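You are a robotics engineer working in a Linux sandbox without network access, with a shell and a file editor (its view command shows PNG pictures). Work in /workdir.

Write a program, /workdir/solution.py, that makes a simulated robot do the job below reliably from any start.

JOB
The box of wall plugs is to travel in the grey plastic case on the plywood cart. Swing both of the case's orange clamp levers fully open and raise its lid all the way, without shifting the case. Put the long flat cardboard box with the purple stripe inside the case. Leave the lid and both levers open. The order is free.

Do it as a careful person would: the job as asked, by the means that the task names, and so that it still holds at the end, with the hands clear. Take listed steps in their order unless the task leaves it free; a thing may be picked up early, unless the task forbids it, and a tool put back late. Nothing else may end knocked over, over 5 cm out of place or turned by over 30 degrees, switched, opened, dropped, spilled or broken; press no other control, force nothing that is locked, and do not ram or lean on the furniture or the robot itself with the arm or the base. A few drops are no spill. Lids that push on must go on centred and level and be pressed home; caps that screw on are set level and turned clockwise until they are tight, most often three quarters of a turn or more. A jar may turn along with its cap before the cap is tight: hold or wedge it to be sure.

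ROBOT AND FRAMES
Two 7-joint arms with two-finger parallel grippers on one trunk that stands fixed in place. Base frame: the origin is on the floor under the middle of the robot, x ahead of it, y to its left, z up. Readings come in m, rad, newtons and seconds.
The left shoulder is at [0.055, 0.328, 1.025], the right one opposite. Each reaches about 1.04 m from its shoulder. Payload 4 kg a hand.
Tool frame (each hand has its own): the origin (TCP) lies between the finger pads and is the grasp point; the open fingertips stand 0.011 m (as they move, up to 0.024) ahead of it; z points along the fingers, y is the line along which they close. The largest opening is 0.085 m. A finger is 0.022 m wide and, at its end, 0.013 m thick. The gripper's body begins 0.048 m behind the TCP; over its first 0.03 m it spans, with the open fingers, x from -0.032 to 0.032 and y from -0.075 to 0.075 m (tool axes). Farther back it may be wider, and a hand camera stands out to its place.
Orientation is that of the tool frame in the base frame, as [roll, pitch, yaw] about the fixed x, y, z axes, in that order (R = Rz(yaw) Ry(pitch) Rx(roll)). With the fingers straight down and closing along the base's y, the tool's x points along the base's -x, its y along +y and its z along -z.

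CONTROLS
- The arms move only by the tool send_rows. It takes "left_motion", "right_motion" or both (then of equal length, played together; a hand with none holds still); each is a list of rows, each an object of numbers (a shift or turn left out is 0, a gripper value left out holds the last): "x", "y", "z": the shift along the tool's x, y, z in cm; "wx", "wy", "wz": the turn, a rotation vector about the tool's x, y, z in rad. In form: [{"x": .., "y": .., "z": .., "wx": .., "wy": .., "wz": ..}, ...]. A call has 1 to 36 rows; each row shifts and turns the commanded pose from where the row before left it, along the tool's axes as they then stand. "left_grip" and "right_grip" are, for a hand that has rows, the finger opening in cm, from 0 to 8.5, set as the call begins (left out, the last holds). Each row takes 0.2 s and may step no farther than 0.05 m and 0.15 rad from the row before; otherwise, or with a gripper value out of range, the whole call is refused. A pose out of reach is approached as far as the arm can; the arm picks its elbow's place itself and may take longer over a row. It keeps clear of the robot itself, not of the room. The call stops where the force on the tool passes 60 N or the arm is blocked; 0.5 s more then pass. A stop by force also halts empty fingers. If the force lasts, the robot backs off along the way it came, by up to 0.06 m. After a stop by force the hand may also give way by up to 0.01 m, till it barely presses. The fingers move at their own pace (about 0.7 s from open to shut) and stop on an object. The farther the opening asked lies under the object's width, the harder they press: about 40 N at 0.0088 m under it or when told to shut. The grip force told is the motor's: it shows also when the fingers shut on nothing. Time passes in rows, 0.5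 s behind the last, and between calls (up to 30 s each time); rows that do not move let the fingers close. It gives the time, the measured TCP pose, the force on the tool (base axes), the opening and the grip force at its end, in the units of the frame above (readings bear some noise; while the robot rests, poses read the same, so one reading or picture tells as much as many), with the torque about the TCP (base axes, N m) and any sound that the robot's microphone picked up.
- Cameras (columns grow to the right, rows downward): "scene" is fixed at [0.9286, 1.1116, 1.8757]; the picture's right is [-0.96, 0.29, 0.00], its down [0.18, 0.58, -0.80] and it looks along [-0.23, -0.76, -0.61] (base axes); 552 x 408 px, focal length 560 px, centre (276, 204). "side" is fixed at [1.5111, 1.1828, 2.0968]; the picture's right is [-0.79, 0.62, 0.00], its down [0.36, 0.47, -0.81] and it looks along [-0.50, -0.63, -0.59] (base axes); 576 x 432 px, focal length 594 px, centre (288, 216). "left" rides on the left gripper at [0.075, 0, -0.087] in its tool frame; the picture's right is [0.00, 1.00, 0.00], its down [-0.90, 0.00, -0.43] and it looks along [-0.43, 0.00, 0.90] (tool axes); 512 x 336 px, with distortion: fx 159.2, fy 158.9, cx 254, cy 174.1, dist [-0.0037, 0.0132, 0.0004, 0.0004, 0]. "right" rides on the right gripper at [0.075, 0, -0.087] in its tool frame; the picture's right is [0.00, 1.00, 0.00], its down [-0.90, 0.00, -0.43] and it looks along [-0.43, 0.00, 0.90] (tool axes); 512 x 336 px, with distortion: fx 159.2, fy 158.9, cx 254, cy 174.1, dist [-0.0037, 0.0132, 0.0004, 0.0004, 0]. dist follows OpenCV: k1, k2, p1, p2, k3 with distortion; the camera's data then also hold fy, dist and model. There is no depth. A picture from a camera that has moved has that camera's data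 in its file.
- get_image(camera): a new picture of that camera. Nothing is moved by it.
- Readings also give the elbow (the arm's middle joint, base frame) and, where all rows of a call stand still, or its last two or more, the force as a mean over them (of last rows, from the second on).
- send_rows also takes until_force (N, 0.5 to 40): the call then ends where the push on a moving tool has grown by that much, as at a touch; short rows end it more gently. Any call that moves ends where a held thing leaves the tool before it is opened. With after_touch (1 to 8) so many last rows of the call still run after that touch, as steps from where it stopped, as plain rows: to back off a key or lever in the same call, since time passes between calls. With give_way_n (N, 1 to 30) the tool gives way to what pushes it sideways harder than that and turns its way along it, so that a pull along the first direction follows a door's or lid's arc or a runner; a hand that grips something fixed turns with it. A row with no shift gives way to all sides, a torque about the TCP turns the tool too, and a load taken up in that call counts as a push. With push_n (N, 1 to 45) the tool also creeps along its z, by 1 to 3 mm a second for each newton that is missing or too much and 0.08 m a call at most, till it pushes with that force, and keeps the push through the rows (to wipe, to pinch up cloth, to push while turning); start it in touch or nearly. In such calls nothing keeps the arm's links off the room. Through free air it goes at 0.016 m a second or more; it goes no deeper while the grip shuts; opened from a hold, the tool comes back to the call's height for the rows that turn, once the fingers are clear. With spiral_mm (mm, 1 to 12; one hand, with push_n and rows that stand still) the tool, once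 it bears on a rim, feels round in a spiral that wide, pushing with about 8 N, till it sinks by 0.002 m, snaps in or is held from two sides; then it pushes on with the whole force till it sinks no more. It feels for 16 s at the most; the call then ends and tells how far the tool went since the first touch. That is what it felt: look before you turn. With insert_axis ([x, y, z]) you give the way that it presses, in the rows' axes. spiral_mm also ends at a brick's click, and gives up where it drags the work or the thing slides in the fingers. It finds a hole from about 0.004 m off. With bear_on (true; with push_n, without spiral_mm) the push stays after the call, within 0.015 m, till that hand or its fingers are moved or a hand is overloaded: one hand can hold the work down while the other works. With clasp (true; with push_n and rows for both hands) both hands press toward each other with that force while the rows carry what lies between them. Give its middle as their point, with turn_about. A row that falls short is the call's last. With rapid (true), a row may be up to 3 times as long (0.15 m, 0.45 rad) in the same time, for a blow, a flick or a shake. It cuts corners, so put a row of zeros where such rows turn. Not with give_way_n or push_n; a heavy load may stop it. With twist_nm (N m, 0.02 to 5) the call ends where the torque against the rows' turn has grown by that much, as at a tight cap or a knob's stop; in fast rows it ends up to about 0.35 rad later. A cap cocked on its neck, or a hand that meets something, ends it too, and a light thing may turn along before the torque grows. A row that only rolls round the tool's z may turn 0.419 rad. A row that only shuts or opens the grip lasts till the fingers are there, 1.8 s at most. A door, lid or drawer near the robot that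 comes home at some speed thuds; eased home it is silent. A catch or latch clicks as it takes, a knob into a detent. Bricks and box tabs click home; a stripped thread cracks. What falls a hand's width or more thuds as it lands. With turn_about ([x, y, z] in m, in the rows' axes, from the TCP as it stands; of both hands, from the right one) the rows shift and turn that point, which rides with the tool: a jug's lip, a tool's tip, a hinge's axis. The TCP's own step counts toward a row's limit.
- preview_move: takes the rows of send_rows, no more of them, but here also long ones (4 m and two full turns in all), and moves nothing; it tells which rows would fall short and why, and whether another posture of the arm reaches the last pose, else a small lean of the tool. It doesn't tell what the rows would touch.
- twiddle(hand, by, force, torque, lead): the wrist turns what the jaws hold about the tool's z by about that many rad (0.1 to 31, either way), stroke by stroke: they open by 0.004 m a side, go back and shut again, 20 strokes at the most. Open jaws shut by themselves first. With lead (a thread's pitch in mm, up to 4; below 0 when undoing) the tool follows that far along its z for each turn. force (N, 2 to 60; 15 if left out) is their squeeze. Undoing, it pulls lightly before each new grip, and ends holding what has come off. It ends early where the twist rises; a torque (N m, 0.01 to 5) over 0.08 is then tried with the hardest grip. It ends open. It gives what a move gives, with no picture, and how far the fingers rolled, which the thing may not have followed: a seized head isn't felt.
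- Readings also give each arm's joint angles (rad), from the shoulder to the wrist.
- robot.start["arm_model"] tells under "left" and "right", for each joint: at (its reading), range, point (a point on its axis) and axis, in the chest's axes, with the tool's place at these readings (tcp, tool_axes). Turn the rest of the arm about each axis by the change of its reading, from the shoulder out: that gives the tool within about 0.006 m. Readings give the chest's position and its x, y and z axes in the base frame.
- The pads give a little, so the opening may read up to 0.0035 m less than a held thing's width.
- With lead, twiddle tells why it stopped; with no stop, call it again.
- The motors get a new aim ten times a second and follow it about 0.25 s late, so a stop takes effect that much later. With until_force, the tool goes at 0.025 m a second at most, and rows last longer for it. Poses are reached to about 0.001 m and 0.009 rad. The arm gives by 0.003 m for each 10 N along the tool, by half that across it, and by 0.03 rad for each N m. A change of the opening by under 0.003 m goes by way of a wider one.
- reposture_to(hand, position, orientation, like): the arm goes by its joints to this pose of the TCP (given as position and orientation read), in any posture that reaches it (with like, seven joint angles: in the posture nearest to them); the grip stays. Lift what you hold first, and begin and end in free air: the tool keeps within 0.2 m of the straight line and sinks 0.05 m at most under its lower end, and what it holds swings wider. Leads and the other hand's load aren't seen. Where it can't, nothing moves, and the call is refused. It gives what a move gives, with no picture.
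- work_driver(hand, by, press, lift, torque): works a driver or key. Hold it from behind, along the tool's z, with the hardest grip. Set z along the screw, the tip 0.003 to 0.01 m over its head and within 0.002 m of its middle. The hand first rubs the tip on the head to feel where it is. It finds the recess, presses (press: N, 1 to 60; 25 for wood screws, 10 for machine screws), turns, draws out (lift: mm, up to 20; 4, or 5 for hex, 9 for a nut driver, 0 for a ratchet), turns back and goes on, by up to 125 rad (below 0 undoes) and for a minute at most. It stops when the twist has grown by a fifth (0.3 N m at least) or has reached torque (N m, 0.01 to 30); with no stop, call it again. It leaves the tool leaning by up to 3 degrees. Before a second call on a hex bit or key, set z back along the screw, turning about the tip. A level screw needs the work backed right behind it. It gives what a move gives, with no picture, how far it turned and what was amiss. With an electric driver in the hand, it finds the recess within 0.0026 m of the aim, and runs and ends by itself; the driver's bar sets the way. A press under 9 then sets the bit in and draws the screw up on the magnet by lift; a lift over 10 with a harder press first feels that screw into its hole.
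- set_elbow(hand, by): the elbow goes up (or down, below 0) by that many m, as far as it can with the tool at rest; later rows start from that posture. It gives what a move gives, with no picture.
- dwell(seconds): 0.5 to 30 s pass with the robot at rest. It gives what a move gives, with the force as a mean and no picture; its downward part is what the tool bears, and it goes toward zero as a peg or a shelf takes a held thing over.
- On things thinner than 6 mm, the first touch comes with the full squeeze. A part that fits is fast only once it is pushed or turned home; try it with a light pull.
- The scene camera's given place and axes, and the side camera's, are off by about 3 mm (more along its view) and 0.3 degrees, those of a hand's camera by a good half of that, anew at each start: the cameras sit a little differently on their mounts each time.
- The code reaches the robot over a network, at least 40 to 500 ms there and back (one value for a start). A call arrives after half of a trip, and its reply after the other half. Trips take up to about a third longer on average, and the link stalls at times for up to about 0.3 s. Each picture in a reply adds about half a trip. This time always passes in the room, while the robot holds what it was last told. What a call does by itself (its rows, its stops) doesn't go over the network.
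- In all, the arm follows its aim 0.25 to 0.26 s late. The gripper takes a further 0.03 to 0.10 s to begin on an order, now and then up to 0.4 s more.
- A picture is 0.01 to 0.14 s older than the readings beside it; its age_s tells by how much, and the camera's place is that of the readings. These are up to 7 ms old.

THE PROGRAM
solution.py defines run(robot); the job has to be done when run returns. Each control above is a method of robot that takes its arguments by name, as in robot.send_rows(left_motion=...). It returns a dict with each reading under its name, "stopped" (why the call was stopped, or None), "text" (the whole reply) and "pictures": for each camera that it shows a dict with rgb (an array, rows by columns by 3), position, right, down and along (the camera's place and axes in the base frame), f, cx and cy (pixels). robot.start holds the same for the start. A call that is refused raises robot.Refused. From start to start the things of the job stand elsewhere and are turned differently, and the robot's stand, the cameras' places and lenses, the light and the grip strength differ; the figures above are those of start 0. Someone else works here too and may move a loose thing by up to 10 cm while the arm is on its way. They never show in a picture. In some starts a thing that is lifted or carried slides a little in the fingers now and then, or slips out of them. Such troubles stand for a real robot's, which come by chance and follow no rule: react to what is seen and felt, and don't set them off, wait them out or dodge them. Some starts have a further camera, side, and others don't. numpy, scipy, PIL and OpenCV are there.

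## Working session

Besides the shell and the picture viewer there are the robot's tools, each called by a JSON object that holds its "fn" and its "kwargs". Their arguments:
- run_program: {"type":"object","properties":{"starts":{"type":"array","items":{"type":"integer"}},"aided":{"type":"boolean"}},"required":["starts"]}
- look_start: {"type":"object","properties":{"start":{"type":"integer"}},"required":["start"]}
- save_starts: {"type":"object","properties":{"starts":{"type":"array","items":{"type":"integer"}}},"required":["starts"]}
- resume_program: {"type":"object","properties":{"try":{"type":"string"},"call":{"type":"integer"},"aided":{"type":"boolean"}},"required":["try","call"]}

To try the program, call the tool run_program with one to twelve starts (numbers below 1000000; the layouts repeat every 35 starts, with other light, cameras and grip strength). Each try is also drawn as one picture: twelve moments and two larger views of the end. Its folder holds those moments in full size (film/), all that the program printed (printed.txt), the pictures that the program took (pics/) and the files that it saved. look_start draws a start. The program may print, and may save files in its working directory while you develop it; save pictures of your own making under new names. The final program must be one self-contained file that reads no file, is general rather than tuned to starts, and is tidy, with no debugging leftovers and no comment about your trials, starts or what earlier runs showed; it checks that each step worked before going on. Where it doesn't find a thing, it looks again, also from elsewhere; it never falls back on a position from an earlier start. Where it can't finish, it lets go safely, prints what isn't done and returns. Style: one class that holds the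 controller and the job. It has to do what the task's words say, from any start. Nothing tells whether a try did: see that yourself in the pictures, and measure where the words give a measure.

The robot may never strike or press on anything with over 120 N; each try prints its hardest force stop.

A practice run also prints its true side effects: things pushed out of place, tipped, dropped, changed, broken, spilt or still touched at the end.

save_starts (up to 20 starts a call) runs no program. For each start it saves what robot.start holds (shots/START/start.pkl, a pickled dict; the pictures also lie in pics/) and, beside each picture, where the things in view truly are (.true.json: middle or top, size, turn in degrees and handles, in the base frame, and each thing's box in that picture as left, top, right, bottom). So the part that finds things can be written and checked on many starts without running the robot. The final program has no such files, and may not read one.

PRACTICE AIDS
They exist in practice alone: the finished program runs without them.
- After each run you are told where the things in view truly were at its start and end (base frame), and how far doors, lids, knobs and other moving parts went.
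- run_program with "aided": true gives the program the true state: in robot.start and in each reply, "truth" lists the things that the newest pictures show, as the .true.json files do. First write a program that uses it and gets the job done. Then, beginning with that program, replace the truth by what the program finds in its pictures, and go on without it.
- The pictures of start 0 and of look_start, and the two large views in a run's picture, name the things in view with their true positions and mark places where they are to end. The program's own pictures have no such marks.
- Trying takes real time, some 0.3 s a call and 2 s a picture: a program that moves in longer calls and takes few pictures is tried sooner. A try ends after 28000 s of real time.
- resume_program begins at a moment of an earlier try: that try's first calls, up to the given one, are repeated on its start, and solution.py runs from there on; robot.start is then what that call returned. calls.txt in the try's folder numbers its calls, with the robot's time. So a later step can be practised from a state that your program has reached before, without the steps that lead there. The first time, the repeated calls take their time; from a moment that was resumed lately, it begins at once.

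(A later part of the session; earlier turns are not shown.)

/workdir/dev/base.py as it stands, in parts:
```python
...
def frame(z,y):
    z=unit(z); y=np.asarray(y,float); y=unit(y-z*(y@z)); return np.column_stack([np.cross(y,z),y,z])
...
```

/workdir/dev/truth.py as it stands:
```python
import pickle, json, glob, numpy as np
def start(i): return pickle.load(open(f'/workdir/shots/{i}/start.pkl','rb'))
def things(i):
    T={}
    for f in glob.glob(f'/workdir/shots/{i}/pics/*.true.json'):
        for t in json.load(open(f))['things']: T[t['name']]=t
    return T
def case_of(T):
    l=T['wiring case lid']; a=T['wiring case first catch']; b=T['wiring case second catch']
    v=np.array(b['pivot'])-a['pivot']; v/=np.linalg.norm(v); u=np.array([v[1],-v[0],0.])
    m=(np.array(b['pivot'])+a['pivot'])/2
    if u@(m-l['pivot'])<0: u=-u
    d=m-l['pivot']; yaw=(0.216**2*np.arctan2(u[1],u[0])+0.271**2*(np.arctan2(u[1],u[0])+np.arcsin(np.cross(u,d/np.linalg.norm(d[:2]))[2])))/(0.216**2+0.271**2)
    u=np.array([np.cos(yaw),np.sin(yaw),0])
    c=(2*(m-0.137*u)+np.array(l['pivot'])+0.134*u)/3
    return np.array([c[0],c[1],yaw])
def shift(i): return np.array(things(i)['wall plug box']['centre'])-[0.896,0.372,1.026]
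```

View /workdir/view/a.png

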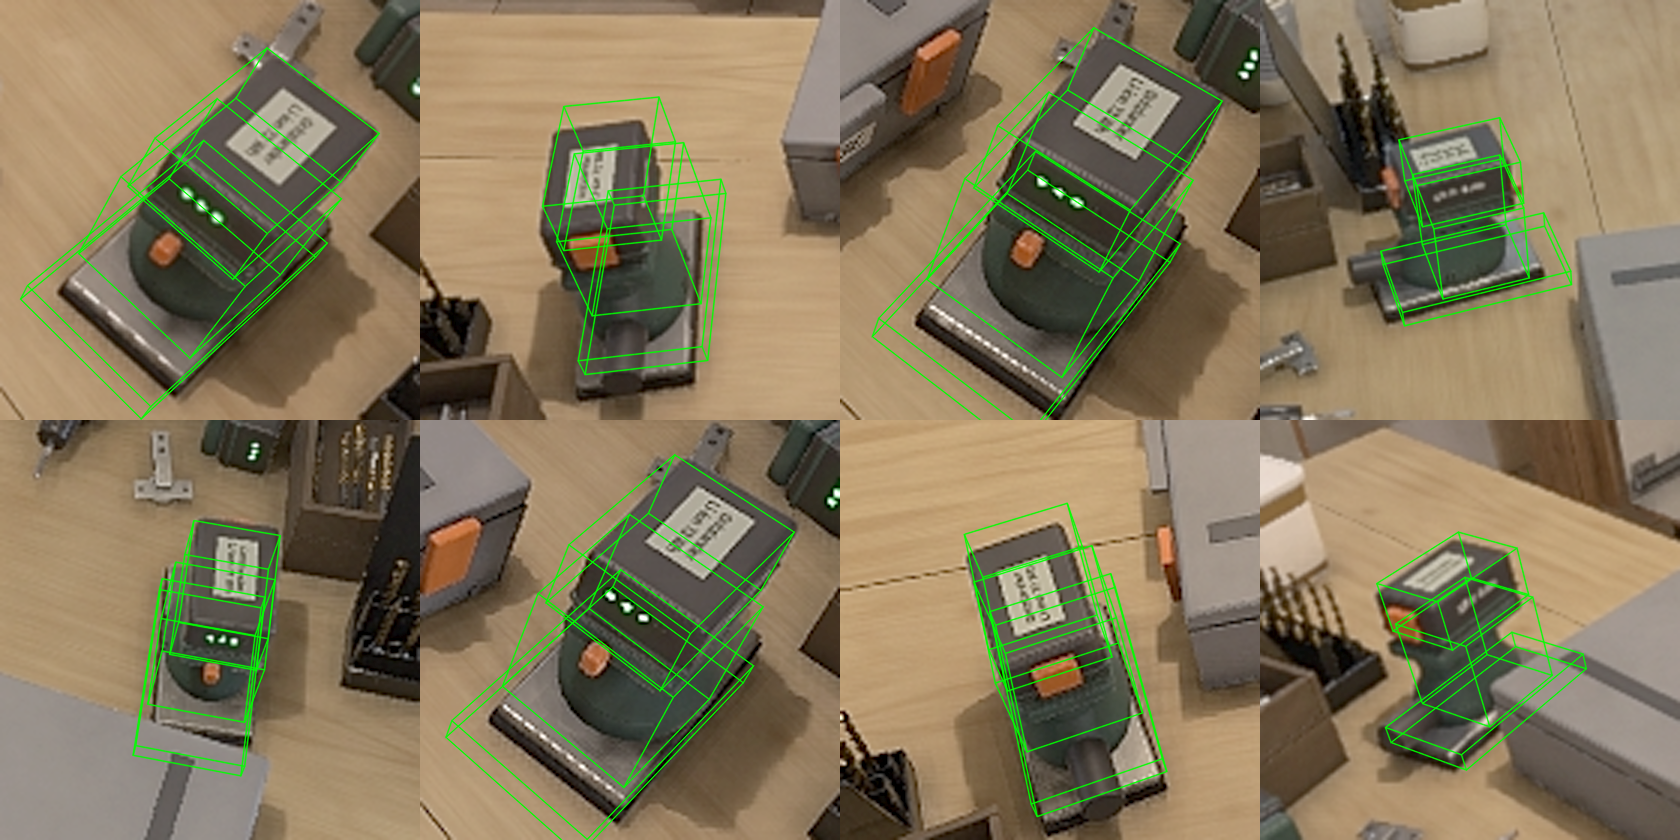

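```bash
mkdir -p /workdir/src; cd /workdir; cat > src/10_geometry.py <<'E'
"""Swing the case's two levers open, raise its lid and put the box of wall plugs inside.

Poses are 4x4 matrices. A block (a cuboid) is the 4x4 matrix that maps the cube [-1, 1]^3 onto it.
The case's frame lies on the bench under the case's middle: x to its front, y along its hinge, z up.
"""
import itertools

import cv2
import numpy as np
from scipy import ndimage
from scipy.spatial.transform import Rotation

X, Y, Z = np.eye(3)
CUBE = np.array(list(itertools.product((-1.0, 1.0), repeat=3)))


# ---------------------------------------------------------------- poses and blocks

def unit(v):
    return v / np.maximum(np.linalg.norm(v, axis=-1, keepdims=True), 1e-12)


def pose(position=(0, 0, 0), axes=np.eye(3)):
    position = np.asarray(position, float)
    out = np.zeros(np.broadcast_shapes(position.shape[:-1], axes.shape[:-2]) + (4, 4))
    out[..., :3, :3], out[..., :3, 3], out[..., 3, 3] = axes, position, 1
    return out


def spin(vector):
    """Rotation matrices of rotation vectors."""
    vector = np.asarray(vector, float)
    return Rotation.from_rotvec(vector.reshape(-1, 3)).as_matrix().reshape(vector.shape + (3,))


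def swing(pivot, axis, degrees):
    """The motion that turns about an axis through a pivot."""
    return pose(pivot, spin(np.radians(degrees)[..., None] * axis)) @ pose(-pivot)


def place(frame, points):
    return points @ frame[..., :3, :3].swapaxes(-1, -2) + frame[..., None, :3, 3]


def block(x, y, z):
    low, high = np.array([x, y, z], float).T
    return pose((low + high) / 2, np.diag(np.abs(high - low) / 2))


def grown(blocks, margin):
    out = np.array(blocks)
    out[..., :3, :3] *= 1 + margin / np.linalg.norm(out[..., :3, :3], axis=-2, keepdims=True)
    return out


def blend(start, end, shares):
    """Poses on the straight way between two poses; the shares of the way become the last index."""
    turn = end[..., :3, :3] @ start[..., :3, :3].swapaxes(-1, -2)
    turn = Rotation.from_matrix(turn.reshape(-1, 3, 3)).as_rotvec().reshape(turn.shape[:-2] + (1, 3))
    shares = np.asarray(shares)[:, None]
    position = start[..., None, :3, 3] * (1 - shares) + end[..., None, :3, 3] * shares
    return pose(position, spin(turn * shares) @ start[..., None, :3, :3])


def apart(a, b):
    """Distance and angle between two poses."""
    cosine = (np.sum(a[..., :3, :3] * b[..., :3, :3], axis=(-1, -2)) - 1) / 2
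    return np.linalg.norm(a[..., :3, 3] - b[..., :3, 3], axis=-1), np.arccos(np.clip(cosine, -1, 1))


def subdivide(start, goals, step, angle):
    """The way from a pose through the goals, in steps no longer than given."""
    out = []
    for goal in goals:
        distance, turn = apart(start, goal)
        count = max(1, int(np.ceil(max(distance / step, turn / angle))))
        out.extend(blend(start, goal, np.arange(1, count + 1) / count))
        start = goal
    return np.array(out)


def shadows(a, b):
    """The axes that may part two blocks, with the blocks' offset and joint half width along each."""
    a, b = np.broadcast_arrays(a.astype(np.float32), b.astype(np.float32))
    edges = np.concatenate([a[..., :3, :3], b[..., :3, :3]], -1)
    ways = unit(edges.swapaxes(-1, -2))
    across = np.cross(ways[..., :3, None, :], ways[..., None, 3:, :]).reshape(ways.shape[:-2] + (9, 3))
    across = np.where(np.abs(across).sum(-1, keepdims=True) < 1e-3, ways[..., :1, :], across)
    axes = np.concatenate([ways, unit(across)], -2)
    return axes, (axes @ (b - a)[..., :3, 3:])[..., 0], np.abs(axes @ edges).sum(-1)


def clearance(moving, fixed, far=0.08):
    """The least gap, up to far, between two sets of blocks (last index); below 0 where they overlap."""
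    a, b = np.broadcast_arrays(moving[..., :, None, :, :], fixed[..., None, :, :, :])
    half = np.linalg.norm(fixed[..., :3, :3], axis=-2)
    middle = (moving[..., :, None, None, :3, 3] - fixed[..., None, :, None, :3, 3]) @ (
        fixed[..., :3, :3] / half[..., None, :])[..., None, :, :, :]
    radius = np.linalg.norm(moving[..., :3, :3], axis=(-1, -2))[..., None]
    near = np.linalg.norm(np.maximum(np.abs(middle[..., 0, :]) - half[..., None, :, :], 0), axis=-1) - radius < far
    gaps = np.full(near.shape, far)
    _, offset, width = shadows(a[near], b[near])
    gaps[near] = np.minimum((np.abs(offset) - width).max(-1), far)
    return gaps.min((-1, -2))


def travel(moving, fixed, way):
    """How far a set of blocks goes along a way till it meets another (inf: never), and the contact's normal."""
    axes, offset, width = shadows(moving[..., :, None, :, :], fixed[..., None, :, :, :])
    rate = (axes * np.asarray(way)[..., None, None, None, :]).sum(-1)
    rate = np.where(np.abs(rate) < 1e-6, 1e-6, rate)
    enter, leave = offset / rate - width / np.abs(rate), offset / rate + width / np.abs(rate)
    normal = np.take_along_axis(axes, enter.argmax(-1)[..., None, None], -2)[..., 0, :]
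    first = np.where(enter.max(-1) <= leave.min(-1), enter.max(-1), np.inf)
    first, normal = first.reshape(first.shape[:-2] + (-1,)), normal.reshape(first.shape[:-2] + (-1, 3))
    return first.min(-1), np.take_along_axis(normal, first.argmin(-1)[..., None, None], -2)[..., 0, :]


def search(score, low, high, tries=600, rounds=4):
    """The best parameters within bounds and their score: random samples, narrowed round the best ones."""
    random = np.random.default_rng(0)
    low, high = np.array(low, float), np.array(high, float)
    samples = random.uniform(low, high, (tries, len(low)))
    values = np.concatenate([score(part) for part in np.array_split(samples, 1 + tries // 200)])
    for spread in 0.12 * 0.6 ** np.arange(rounds):
        parents = np.repeat(samples[np.argsort(-values)[:8]], 16, 0)
        fresh = np.clip(parents + random.normal(size=parents.shape) * spread * (high - low), low, high)
        samples, values = np.vstack([samples, fresh]), np.concatenate([values, score(fresh)])
    return samples[values.argmax()], values.max()


def merit(margin, enough):
    """Score of a margin: 0 with enough, -1 with none, and falling fast below that."""
    lack = np.clip(1 - margin / enough, 0, 30)
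    return -np.where(lack < 1, lack ** 2, 10 * lack - 9)


# ---------------------------------------------------------------- the things of the job

BENCH_HEIGHT = 0.88
CLUTTER_HEIGHT = 0.22       # other things on the bench may stand this tall

BODY = block((-0.13, 0.13), (-0.18, 0.18), (0, 0.085))
FLOOR = 0.005
WALLS = np.array([block((s * 0.125, s * 0.13), (-0.18, 0.18), (0, 0.085)) for s in (-1, 1)]
                 + [block((-0.13, 0.13), (s * 0.175, s * 0.18), (0, 0.085)) for s in (-1, 1)])
LID_TOP = 0.11
LID = block((-0.13, 0.13), (-0.18, 0.18), (0.085, LID_TOP))
TAB = block((0.13, 0.144), (-0.05, 0.05), (0.097, 0.105))
HINGE = np.array([-0.134, 0, 0.097])
LID_OPEN, LID_STAYS = 105.0, 86.0       # degrees; from LID_STAYS on, the hinge holds the lid up
LEVER = block((-0.005, 0.005), (-0.018, 0.018), (-0.003, 0.0525))       # about its pivot
PIVOTS = np.array([[0.137, -0.108, 0.055], [0.137, 0.108, 0.055]])
LEVER_OPEN = 80.0

PLUG_BOX = block((-0.0875, 0.0875), (-0.025, 0.025), (-0.021, 0.021))


def lid_frame(degrees):
    return swing(HINGE, -Y, np.asarray(degrees, float))


def lever_frame(index, degrees):
    return pose(PIVOTS[index], spin(np.radians(degrees)[..., None] * Y))


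def surroundings():
    """Where other things may stand: all round the space that the levers and the lid sweep."""
    height = (-0.5, CLUTTER_HEIGHT)
    return np.array([block((0.19, 2), (-2, 2), height), block((-2, -0.17), (-2, 2), height),
                     block((-2, 2), (0.21, 2), height), block((-2, 2), (-2, -0.21), height)])


# ---------------------------------------------------------------- the robot

FULL_OPENING = 0.085
UPPER_ARM, FOREARM, HAND_LENGTH = 0.4208, 0.3143, 0.3095
FINGERS = 4                 # the first blocks of the hand are the two pads and their backs


def fingertip(opening):
    """How far the fingertips stand ahead of the TCP."""
    return np.sqrt(0.0575 ** 2 - (opening / 2 - 0.0055) ** 2) - 0.0343


def hand_blocks(opening):
    """The hand in the tool frame: pads, finger backs, knuckles, links, body, plug, cameras and wrist."""
    half, tip = opening / 2, fingertip(opening)
    knuckle = -0.03 + 1.85 * (tip - fingertip(FULL_OPENING))
    fingers = [block((-width, width), (side * (half + inner), side * (half + outer)), span)
               for width, inner, outer, span in ((0.011, 0, 0.0075, (tip - 0.0375, tip)),
                                                 (0.009, 0.0075, 0.0135, (tip - 0.04, tip - 0.005)),
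                                                 (0.0195, 0.002, 0.034, (-0.05, knuckle)))
               for side in (-1, 1)]
    return np.array(fingers + [block((-0.0195, 0.0195), (-0.076, 0.076), (-0.095, -0.04)),
                               block((-0.032, 0.032), (-0.04, 0.04), (-0.08, -0.05)),
                               block((-0.06, 0.038), (-0.038, 0.038), (-0.145, -0.08)),
                               block((0.03, 0.106), (-0.022, 0.022), (-0.13, -0.083)),
                               block((0.03, 0.09), (-0.047, 0.047), (-0.2, -0.145)),
                               block((-0.042, 0.042), (-0.042, 0.042), (-0.31, -0.145))])


def aimed(shoulder, target, angles):
    """Tool axes: from pointing at the target with the camera on top, dipped, veered and rolled by three angles."""
    ahead = unit((target - shoulder) * [1, 1, 0])
    level = np.stack([np.broadcast_to(Z, ahead.shape), np.cross(ahead, Z), ahead], -1)
    dip, veer, roll = np.radians(angles).T[..., None]
    return level @ spin(-dip * Y + veer * X) @ spin(roll * Z)


def arm_shape(shoulder, tools):
    """With the elbow up: the reach to spare (m) at these tool poses, and the blocks of the arm's two links."""
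    wrist = tools[..., :3, 3] - HAND_LENGTH * tools[..., :3, 2]
    span = np.linalg.norm(wrist - shoulder, axis=-1, keepdims=True)
    along = (wrist - shoulder) / span
    side = unit(np.cross(Z, along))
    foot = np.clip((span ** 2 + UPPER_ARM ** 2 - FOREARM ** 2) / (2 * span), 0, UPPER_ARM)
    elbow = shoulder + along * foot + np.cross(along, side) * np.sqrt(UPPER_ARM ** 2 - foot ** 2)
    bend = np.arccos(np.clip((unit(wrist - elbow) * tools[..., :3, 2]).sum(-1), -1, 1))
    spare = np.minimum.reduce([UPPER_ARM + FOREARM - 0.006 - span[..., 0], span[..., 0] - 0.27, 0.2 * (1.95 - bend)])
    links = []
    for a, b in ((shoulder, elbow), (elbow, wrist)):
        way = unit(b - a)
        edges = [(b - a) / 2 + 0.04 * way, 0.06 * side, 0.05 * np.cross(way, side)]
        links.append(pose((a + b) / 2, np.stack(edges, -1)))
    return spare, np.stack(links, -3)
E
cat > dev/plan1.py <<'E'
exec(open('/workdir/src/10_geometry.py').read()); exec(open('/workdir/dev/truth.py').read())
import time,sys
np.set_printoptions(suppress=True,precision=3,linewidth=200)
SH={'left':np.array([0.06,0.335,1.025]),'right':np.array([0.06,-0.335,1.025])}
def caseframe(i):
    x,y,a=case_of(things(i)); return pose([x,y,0.88],spin(a*Z))
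def clutter(i):
    s=pose(shift(i)); S=s@pose([1.038,-0.212,0],spin(np.radians(-36)*Z))
    L=[S@block((-0.042,0.052),(-0.03,0.15),(0.88,0.9)),S@block((-0.04,0.048),(0.0,0.105),(0.9,1.0)),S@block((-0.034,0.044),(0.006,0.116),(1.0,1.055))]
    for a in (0,30,60): L.append(s@pose([0.694,0.281,0],spin(np.radians(a)*Z))@block((-.059,.059),(-.016,.016),(0.88,1.085))); L.append(L[-1]@pose(axes=np.eye(3))); L[-1]=s@pose([0.694,0.281,0],spin(np.radians(a+90)*Z))@block((-.059,.059),(-.016,.016),(0.88,1.085))
    L.append(s@pose([0.59,0.286,0],spin(np.radians(-139)*Z))@block((-.165,.165),(-.145,.145),(0.88,0.98)))
    L.append(s@pose([0.559,0.345,0],spin(np.radians(-139)*Z))@block((-.13,.13),(-.08,.08),(0.88,0.995)))
    L.append(s@pose([0.896,0.36,0],spin(np.radians(-5)*Z))@block((-.085,.085),(-.08,.08),(0.88,1.005)))
    return np.array(L)
HS=hand_blocks(0.0)
def lever_paths(axes,index):
    n=len(axes); tips=pose(axes=axes)[:,None]@HS[:FINGERS]
    corners=place(tips,CUBE).reshape(n,-1,3)
    def extreme(way):
        h=corners@way; w=np.exp((h-h.max(-1,keepdims=True))/0.0015)
        return (corners*w[...,None]).sum(1)/w.sum(1)[:,None],h.max(-1)
    low,depth=extreme(-Z)
    top=PIVOTS[index]+0.0525*Z
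    start=top+0.001*X-low; start[:,2]=top[2]+depth
    out,_=travel(pose(start+0.05*X)[:,None]@tips,(pose(0.0025*X)@LID)[None],-X)
    start[:,0]+=np.maximum(0.05-out,0)
    held=np.clip(start[:,0]+low[:,0]-top[0],-0.005,0.005)
    drag=np.arange(0,41,10.)
    F=lever_frame(index,drag)
    pt=place(F,np.stack([held,0*held,0*held+0.0525],-1)).swapaxes(0,1)
    p=start[:,None]+pt-pt[:,:1]+0.02*Z
    d,nrm=travel(pose(p)[:,:,None]@tips[:,None],(F@LEVER)[:,None],-Z)
    p=p-np.minimum(d,0.05)[...,None]*Z
    push=np.array([38,48,58,68,78.]); G=lever_frame(index,push); q=[];nn=[]
    for g in G:
        way=g[:3,0]; lead,_=extreme(unit(way-0.6*g[:3,2]))
        a=place(g,np.array([[-0.025,0,0.044]]))-lead
        d,n2=travel(pose(a)[:,None]@tips,(g@LEVER)[None],way); q.append(a+np.minimum(d,0.05)[:,None]*way); nn.append(np.abs(n2@way))
    return pose(p,axes[:,None]),pose(np.stack(q,1),axes[:,None]),np.abs(nrm[:,0,2]),np.min(nn,0)
def lever_eval(C,h,index,par):
    Ci=np.linalg.inv(C); sh=place(Ci,SH[h][None])[0]
    axes=aimed(sh,PIVOTS[index],par)
    drag,push,flat,square=lever_paths(axes,index)
    path=np.concatenate([drag[:,[0,-1]],push[:,[0,2,4]]],1)
    spare,links=arm_shape(sh,np.concatenate([path,pose(0.04*Z)@path[:,:1]],1))
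    hand=path[:,:,None]@HS
    fixed=np.array([BODY,LID,TAB,lever_frame(1-index,0.)@LEVER])
    tipgap=clearance(hand[:,2:,:FINGERS],fixed,0.02).min(1)
    gap=clearance(hand[:,:,FINGERS:],fixed,0.02).min(1)
    own=clearance(hand[:,:,FINGERS:],(lever_frame(index,np.array([0,40,38,58,78.]))@LEVER)[:,None],0.02).min(1)
    room=clearance(np.concatenate([hand,links[:,:-1]],2)[:,[1,4]],surroundings(),0.02).min(1)
    return dict(spare=spare.min(1),tip=tipgap,gap=np.minimum(gap,own),room=room,flat=flat,square=square),path,links
def lever_score(m):
    return merit(m['spare'],0.04)+merit(m['tip'],0.006)+merit(m['gap'],0.012)+np.minimum(m['room']-0.01,0)*30+merit(m['flat']-0.9,0.1)+merit(m['square']-0.7,0.3)
if __name__=='__main__':
  for i in [int(a) for a in sys.argv[1:]] or range(35):
    C=caseframe(i); 
    for index in(0,1):
        t=time.time(); res=[]
        for h in SH:
            par,val=search(lambda p:lever_score(lever_eval(C,h,index,p)[0]),[20,-50,-120],[95,50,120],400); res.append((val,h,par))
        val,h,par=max(res,key=lambda a:a[0])
        m,path,links=lever_eval(C,h,index,par[None])
        real=clearance(C@np.concatenate([path[0][:,None]@HS,links[0,:-1]],1),clutter(i)).min()
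        print(i,round(np.degrees(np.arctan2(C[1,0],C[0,0]))),index,h,np.round([r[0] for r in res],1),np.round(par),{k:round(float(v[0]),3) for k,v in m.items()},'real %.3f'%real,'%.1fs'%(time.time()-t))
E
python3 dev/plan1.py 3 23 0 6 25 28 22 13 27 32 16
```

```text
3 -135 0 right [-4.4 -3.9] [48. -2. 36.] {'spare': 0.041, 'tip': 0.007, 'gap': 0.013, 'room': -0.121, 'flat': 1.0, 'square': 1.0} real 0.080 1.4s
3 -135 1 right [-4.5 -4.2] [46. -4.  4.] {'spare': 0.135, 'tip': 0.006, 'gap': 0.012, 'room': -0.13, 'flat': 0.999, 'square': 1.0} real 0.080 1.4s
23 -134 0 right [-4.5 -4.2] [45. -2.  2.] {'spare': 0.139, 'tip': 0.007, 'gap': 0.012, 'room': -0.13, 'flat': 1.0, 'square': 1.0} real 0.080 1.4s
23 -134 1 right [-26.8  -4.4] [ 43.   3. -19.] {'spare': 0.125, 'tip': 0.009, 'gap': 0.011, 'room': -0.138, 'flat': 1.0, 'square': 1.0} real 0.080 1.4s
0 136 0 left [-4.4 -4.5] [ 41.   2. -22.] {'spare': 0.169, 'tip': 0.008, 'gap': 0.012, 'room': -0.136, 'flat': 1.0, 'square': 0.993} real -0.013 1.1s
0 136 1 right [-4.3 -4.3] [ 56.   1. -45.] {'spare': 0.193, 'tip': 0.007, 'gap': 0.011, 'room': -0.132, 'flat': 1.0, 'square': 0.977} real 0.061 1.1s
6 142 0 left [-4.4 -4.5] [ 41.   3. -18.] {'spare': 0.146, 'tip': 0.008, 'gap': 0.012, 'room': -0.137, 'flat': 1.0, 'square': 0.989} real -0.010 1.2s
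6 142 1 right [-4.3 -4.3] [ 46. -10.  31.] {'spare': 0.207, 'tip': 0.009, 'gap': 0.011, 'room': -0.134, 'flat': 1.0, 'square': 1.0} real 0.061 1.0s
25 -44 0 right [-31.6  -4.5] [52. 33. 24.] {'spare': 0.041, 'tip': 0.009, 'gap': 0.01, 'room': -0.139, 'flat': 1.0, 'square': 0.952} real 0.080 1.1s
25 -44 1 right [-41.6 -13.2] [43. 12. 16.] {'spare': -0.019, 'tip': 0.008, 'gap': -0.003, 'room': -0.133, 'flat': 1.0, 'square': 1.0} real -0.003 1.4s
28 -49 0 right [-29.2  -4.5] [56. 31. 22.] {'spare': 0.045, 'tip': 0.009, 'gap': 0.011, 'room': -0.139, 'flat': 1.0, 'square': 0.954} real 0.080 1.5s
28 -49 1 right [-42.4  -9.2] [41. 13. 17.] {'spare': -0.001, 'tip': 0.008, 'gap': -0.003, 'room': -0.136, 'flat': 1.0, 'square': 1.0} real 0.002 1.2s
22 -43 0 right [-15.7  -4.5] [52. 29. 24.] {'spare': 0.041, 'tip': 0.009, 'gap': 0.01, 'room': -0.139, 'flat': 1.0, 'square': 0.964} real 0.080 1.2s
22 -43 1 right [-29.5 -17.4] [41. 13. 18.] {'spare': -0.038, 'tip': 0.008, 'gap': -0.002, 'room': -0.133, 'flat': 1.0, 'square': 1.0} real -0.024 1.4s
13 -51 0 right [-10.9  -4.5] [67. 34.  9.] {'spare': 0.042, 'tip': 0.007, 'gap': 0.012, 'room': -0.139, 'flat': 1.0, 'square': 0.994} real 0.080 1.4s
13 -51 1 right [-25.7  -4.7] [39. 26. 34.] {'spare': 0.026, 'tip': 0.009, 'gap': 0.007, 'room': -0.138, 'flat': 1.0, 'square': 0.983} real 0.025 1.4s
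27 41 0 right [-30.6 -10.8] [45. -0. -9.] {'spare': 0.001, 'tip': 0.008, 'gap': -0.005, 'room': -0.136, 'flat': 1.0, 'square': 0.995} real 0.010 1.3s
27 41 1 left [-4.5 -4.9] [ 45. -18. -35.] {'spare': 0.046, 'tip': 0.01, 'gap': 0.009, 'room': -0.139, 'flat': 1.0, 'square': 0.966} real 0.052 1.4s
32 38 0 right [-31.4 -15.4] [44. -1. -6.] {'spare': -0.013, 'tip': 0.007, 'gap': -0.007, 'room': -0.134, 'flat': 1.0, 'square': 0.997} real 0.037 1.4s
32 38 1 left [-4.5 -5.6] [ 46. -22. -33.] {'spare': 0.038, 'tip': 0.01, 'gap': 0.009, 'room': -0.139, 'flat': 1.0, 'square': 0.958} real 0.039 1.3s
16 49 0 right [-10.8  -6.1] [ 49.  -1. -15.] {'spare': 0.004, 'tip': 0.01, 'gap': 0.001, 'room': -0.137, 'flat': 1.0, 'square': 0.98} real 0.080 1.3s
16 49 1 left [-4.5 -4.7] [ 58. -20. -28.] {'spare': 0.04, 'tip': 0.007, 'gap': 0.011, 'room': -0.139, 'flat': 1.0, 'square': 0.968} real 0.028 1.5s
```

```bash
cd /workdir; ls -la . dev src runs; cat src/10_geometry.py
```

```text
.:
total 44
drwxr-xr-x  9 agent agent 4096 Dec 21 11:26 .
drwxr-xr-x 22 root  root  4096 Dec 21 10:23 ..
drwxr-xr-x  2 agent agent 4096 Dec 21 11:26 dev
drwxr-xr-x  2 agent agent 4096 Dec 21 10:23 pics
drwxr-xr-x 11 agent agent 4096 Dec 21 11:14 runs
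drwxr-xr-x 37 agent agent 4096 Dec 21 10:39 shots
-rw-r--r--  1 agent agent 6621 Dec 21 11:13 solution.py
drwxr-xr-x  2 agent agent 4096 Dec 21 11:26 src
drwxr-xr-x  3 agent agent 4096 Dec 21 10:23 start0
drwxr-xr-x  2 agent agent 4096 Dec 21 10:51 view

dev:
total 76
drwxr-xr-x 2 agent agent 4096 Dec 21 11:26 .
drwxr-xr-x 9 agent agent 4096 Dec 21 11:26 ..
-rw-r--r-- 1 agent agent 3658 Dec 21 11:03 base.py
-rw-r--r-- 1 agent agent 1703 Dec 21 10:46 e1.py
-rw-r--r-- 1 agent agent 1331 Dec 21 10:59 e2.py
-rw-r--r-- 1 agent agent 2367 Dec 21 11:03 e3.py
-rw-r--r-- 1 agent agent 2143 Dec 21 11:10 e4.py
-rw-r--r-- 1 agent agent 1310 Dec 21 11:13 e5.py
-rw-r--r-- 1 agent agent 1653 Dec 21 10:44 kin.py
-rw-r--r-- 1 agent agent  522 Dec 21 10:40 mont.py
-rw-r--r-- 1 agent agent 1308 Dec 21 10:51 ov.py
-rw-r--r-- 1 agent agent 4213 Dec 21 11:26 plan1.py
-rw-r--r-- 1 agent agent  547 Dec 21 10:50 pm.py
-rw-r--r-- 1 agent agent  707 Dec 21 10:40 summ.py
-rw-r--r-- 1 agent agent  844 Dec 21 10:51 t1.py
-rw-r--r-- 1 agent agent 1256 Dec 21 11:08 t2.py
-rw-r--r-- 1 agent agent 1126 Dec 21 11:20 t3.py
-rw-r--r-- 1 agent agent  932 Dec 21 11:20 truth.py

runs:
total 44
drwxr-xr-x 11 agent agent 4096 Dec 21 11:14 .
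drwxr-xr-x  9 agent agent 4096 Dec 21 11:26 ..
drwxr-xr-x  4 agent agent 4096 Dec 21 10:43 003_start3
drwxr-xr-x  4 agent agent 4096 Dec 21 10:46 004_start3
drwxr-xr-x  4 agent agent 4096 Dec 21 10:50 005_start3
drwxr-xr-x  4 agent agent 4096 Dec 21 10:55 006_start3
drwxr-xr-x  4 agent agent 4096 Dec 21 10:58 007_start3
drwxr-xr-x  4 agent agent 4096 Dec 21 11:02 008_start3
drwxr-xr-x  4 agent agent 4096 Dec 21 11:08 009_start3
drwxr-xr-x  4 agent agent 4096 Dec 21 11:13 010_start3
drwxr-xr-x  4 agent agent 4096 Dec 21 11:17 011_start3

src:
total 20
drwxr-xr-x 2 agent agent  4096 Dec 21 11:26 .
drwxr-xr-x 9 agent agent  4096 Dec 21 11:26 ..
-rw-r--r-- 1 agent agent 10665 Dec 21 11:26 10_geometry.py
"""Swing the case's two levers open, raise its lid and put the box of wall plugs inside.

Poses are 4x4 matrices. A block (a cuboid) is the 4x4 matrix that maps the cube [-1, 1]^3 onto it.
The case's frame lies on the bench under the case's middle: x to its front, y along its hinge, z up.
"""
import itertools

import cv2
import numpy as np
from scipy import ndimage
from scipy.spatial.transform import Rotation

X, Y, Z = np.eye(3)
CUBE = np.array(list(itertools.product((-1.0, 1.0), repeat=3)))


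# ---------------------------------------------------------------- poses and blocks

def unit(v):
    return v / np.maximum(np.linalg.norm(v, axis=-1, keepdims=True), 1e-12)


def pose(position=(0, 0, 0), axes=np.eye(3)):
    position = np.asarray(position, float)
    out = np.zeros(np.broadcast_shapes(position.shape[:-1], axes.shape[:-2]) + (4, 4))
    out[..., :3, :3], out[..., :3, 3], out[..., 3, 3] = axes, position, 1
    return out


def spin(vector):
    """Rotation matrices of rotation vectors."""
    vector = np.asarray(vector, float)
    return Rotation.from_rotvec(vector.reshape(-1, 3)).as_matrix().reshape(vector.shape + (3,))


def swing(pivot, axis, degrees):
    """The motion that turns about an axis through a pivot."""
    return pose(pivot, spin(np.radians(degrees)[..., None] * axis)) @ pose(-pivot)


def place(frame, points):
    return points @ frame[..., :3, :3].swapaxes(-1, -2) + frame[..., None, :3, 3]


def block(x, y, z):
    low, high = np.array([x, y, z], float).T
    return pose((low + high) / 2, np.diag(np.abs(high - low) / 2))


def grown(blocks, margin):
    out = np.array(blocks)
    out[..., :3, :3] *= 1 + margin / np.linalg.norm(out[..., :3, :3], axis=-2, keepdims=True)
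    return out


def blend(start, end, shares):
    """Poses on the straight way between two poses; the shares of the way become the last index."""
    turn = end[..., :3, :3] @ start[..., :3, :3].swapaxes(-1, -2)
    turn = Rotation.from_matrix(turn.reshape(-1, 3, 3)).as_rotvec().reshape(turn.shape[:-2] + (1, 3))
    shares = np.asarray(shares)[:, None]
    position = start[..., None, :3, 3] * (1 - shares) + end[..., None, :3, 3] * shares
    return pose(position, spin(turn * shares) @ start[..., None, :3, :3])


def apart(a, b):
    """Distance and angle between two poses."""
    cosine = (np.sum(a[..., :3, :3] * b[..., :3, :3], axis=(-1, -2)) - 1) / 2
    return np.linalg.norm(a[..., :3, 3] - b[..., :3, 3], axis=-1), np.arccos(np.clip(cosine, -1, 1))


def subdivide(start, goals, step, angle):
    """The way from a pose through the goals, in steps no longer than given."""
    out = []
    for goal in goals:
        distance, turn = apart(start, goal)
        count = max(1, int(np.ceil(max(distance / step, turn / angle))))
        out.extend(blend(start, goal, np.arange(1, count + 1) / count))
        start = goal
    return np.array(out)


def shadows(a, b):
    """The axes that may part two blocks, with the blocks' offset and joint half width along each."""
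    a, b = np.broadcast_arrays(a.astype(np.float32), b.astype(np.float32))
    edges = np.concatenate([a[..., :3, :3], b[..., :3, :3]], -1)
    ways = unit(edges.swapaxes(-1, -2))
    across = np.cross(ways[..., :3, None, :], ways[..., None, 3:, :]).reshape(ways.shape[:-2] + (9, 3))
    across = np.where(np.abs(across).sum(-1, keepdims=True) < 1e-3, ways[..., :1, :], across)
    axes = np.concatenate([ways, unit(across)], -2)
    return axes, (axes @ (b - a)[..., :3, 3:])[..., 0], np.abs(axes @ edges).sum(-1)


def clearance(moving, fixed, far=0.08):
    """The least gap, up to far, between two sets of blocks (last index); below 0 where they overlap."""
    a, b = np.broadcast_arrays(moving[..., :, None, :, :], fixed[..., None, :, :, :])
    half = np.linalg.norm(fixed[..., :3, :3], axis=-2)
    middle = (moving[..., :, None, None, :3, 3] - fixed[..., None, :, None, :3, 3]) @ (
        fixed[..., :3, :3] / half[..., None, :])[..., None, :, :, :]
    radius = np.linalg.norm(moving[..., :3, :3], axis=(-1, -2))[..., None]
    near = np.linalg.norm(np.maximum(np.abs(middle[..., 0, :]) - half[..., None, :, :], 0), axis=-1) - radius < far
    gaps = np.full(near.shape, far)
    _, offset, width = shadows(a[near], b[near])
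    gaps[near] = np.minimum((np.abs(offset) - width).max(-1), far)
    return gaps.min((-1, -2))


def travel(moving, fixed, way):
    """How far a set of blocks goes along a way till it meets another (inf: never), and the contact's normal."""
    axes, offset, width = shadows(moving[..., :, None, :, :], fixed[..., None, :, :, :])
    rate = (axes * np.asarray(way)[..., None, None, None, :]).sum(-1)
    rate = np.where(np.abs(rate) < 1e-6, 1e-6, rate)
    enter, leave = offset / rate - width / np.abs(rate), offset / rate + width / np.abs(rate)
    normal = np.take_along_axis(axes, enter.argmax(-1)[..., None, None], -2)[..., 0, :]
    first = np.where(enter.max(-1) <= leave.min(-1), enter.max(-1), np.inf)
    first, normal = first.reshape(first.shape[:-2] + (-1,)), normal.reshape(first.shape[:-2] + (-1, 3))
    return first.min(-1), np.take_along_axis(normal, first.argmin(-1)[..., None, None], -2)[..., 0, :]


def search(score, low, high, tries=600, rounds=4):
    """The best parameters within bounds and their score: random samples, narrowed round the best ones."""
    random = np.random.default_rng(0)
    low, high = np.array(low, float), np.array(high, float)
    samples = random.uniform(low, high, (tries, len(low)))
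    values = np.concatenate([score(part) for part in np.array_split(samples, 1 + tries // 200)])
    for spread in 0.12 * 0.6 ** np.arange(rounds):
        parents = np.repeat(samples[np.argsort(-values)[:8]], 16, 0)
        fresh = np.clip(parents + random.normal(size=parents.shape) * spread * (high - low), low, high)
        samples, values = np.vstack([samples, fresh]), np.concatenate([values, score(fresh)])
    return samples[values.argmax()], values.max()


def merit(margin, enough):
    """Score of a margin: 0 with enough, -1 with none, and falling fast below that."""
    lack = np.clip(1 - margin / enough, 0, 30)
    return -np.where(lack < 1, lack ** 2, 10 * lack - 9)


# ---------------------------------------------------------------- the things of the job

BENCH_HEIGHT = 0.88
CLUTTER_HEIGHT = 0.22       # other things on the bench may stand this tall

BODY = block((-0.13, 0.13), (-0.18, 0.18), (0, 0.085))
FLOOR = 0.005
WALLS = np.array([block((s * 0.125, s * 0.13), (-0.18, 0.18), (0, 0.085)) for s in (-1, 1)]
                 + [block((-0.13, 0.13), (s * 0.175, s * 0.18), (0, 0.085)) for s in (-1, 1)])
LID_TOP = 0.11
LID = block((-0.13, 0.13), (-0.18, 0.18), (0.085, LID_TOP))
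TAB = block((0.13, 0.144), (-0.05, 0.05), (0.097, 0.105))
HINGE = np.array([-0.134, 0, 0.097])
LID_OPEN, LID_STAYS = 105.0, 86.0       # degrees; from LID_STAYS on, the hinge holds the lid up
LEVER = block((-0.005, 0.005), (-0.018, 0.018), (-0.003, 0.0525))       # about its pivot
PIVOTS = np.array([[0.137, -0.108, 0.055], [0.137, 0.108, 0.055]])
LEVER_OPEN = 80.0

PLUG_BOX = block((-0.0875, 0.0875), (-0.025, 0.025), (-0.021, 0.021))


def lid_frame(degrees):
    return swing(HINGE, -Y, np.asarray(degrees, float))


def lever_frame(index, degrees):
    return pose(PIVOTS[index], spin(np.radians(degrees)[..., None] * Y))


def surroundings():
    """Where other things may stand: all round the space that the levers and the lid sweep."""
    height = (-0.5, CLUTTER_HEIGHT)
    return np.array([block((0.19, 2), (-2, 2), height), block((-2, -0.17), (-2, 2), height),
                     block((-2, 2), (0.21, 2), height), block((-2, 2), (-2, -0.21), height)])


# ---------------------------------------------------------------- the robot

FULL_OPENING = 0.085
UPPER_ARM, FOREARM, HAND_LENGTH = 0.4208, 0.3143, 0.3095
FINGERS = 4                 # the first blocks of the hand are the two pads and their backs


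def fingertip(opening):
    """How far the fingertips stand ahead of the TCP."""
    return np.sqrt(0.0575 ** 2 - (opening / 2 - 0.0055) ** 2) - 0.0343


def hand_blocks(opening):
    """The hand in the tool frame: pads, finger backs, knuckles, links, body, plug, cameras and wrist."""
    half, tip = opening / 2, fingertip(opening)
    knuckle = -0.03 + 1.85 * (tip - fingertip(FULL_OPENING))
    fingers = [block((-width, width), (side * (half + inner), side * (half + outer)), span)
               for width, inner, outer, span in ((0.011, 0, 0.0075, (tip - 0.0375, tip)),
                                                 (0.009, 0.0075, 0.0135, (tip - 0.04, tip - 0.005)),
                                                 (0.0195, 0.002, 0.034, (-0.05, knuckle)))
               for side in (-1, 1)]
    return np.array(fingers + [block((-0.0195, 0.0195), (-0.076, 0.076), (-0.095, -0.04)),
                               block((-0.032, 0.032), (-0.04, 0.04), (-0.08, -0.05)),
                               block((-0.06, 0.038), (-0.038, 0.038), (-0.145, -0.08)),
                               block((0.03, 0.106), (-0.022, 0.022), (-0.13, -0.083)),
                               block((0.03, 0.09), (-0.047, 0.047), (-0.2, -0.145)),
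                               block((-0.042, 0.042), (-0.042, 0.042), (-0.31, -0.145))])


def aimed(shoulder, target, angles):
    """Tool axes: from pointing at the target with the camera on top, dipped, veered and rolled by three angles."""
    ahead = unit((target - shoulder) * [1, 1, 0])
    level = np.stack([np.broadcast_to(Z, ahead.shape), np.cross(ahead, Z), ahead], -1)
    dip, veer, roll = np.radians(angles).T[..., None]
    return level @ spin(-dip * Y + veer * X) @ spin(roll * Z)


def arm_shape(shoulder, tools):
    """With the elbow up: the reach to spare (m) at these tool poses, and the blocks of the arm's two links."""
    wrist = tools[..., :3, 3] - HAND_LENGTH * tools[..., :3, 2]
    span = np.linalg.norm(wrist - shoulder, axis=-1, keepdims=True)
    along = (wrist - shoulder) / span
    side = unit(np.cross(Z, along))
    foot = np.clip((span ** 2 + UPPER_ARM ** 2 - FOREARM ** 2) / (2 * span), 0, UPPER_ARM)
    elbow = shoulder + along * foot + np.cross(along, side) * np.sqrt(UPPER_ARM ** 2 - foot ** 2)
    bend = np.arccos(np.clip((unit(wrist - elbow) * tools[..., :3, 2]).sum(-1), -1, 1))
    spare = np.minimum.reduce([UPPER_ARM + FOREARM - 0.006 - span[..., 0], span[..., 0] - 0.27, 0.2 * (1.95 - bend)])
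    links = []
    for a, b in ((shoulder, elbow), (elbow, wrist)):
        way = unit(b - a)
        edges = [(b - a) / 2 + 0.04 * way, 0.06 * side, 0.05 * np.cross(way, side)]
        links.append(pose((a + b) / 2, np.stack(edges, -1)))
    return spare, np.stack(links, -3)
```

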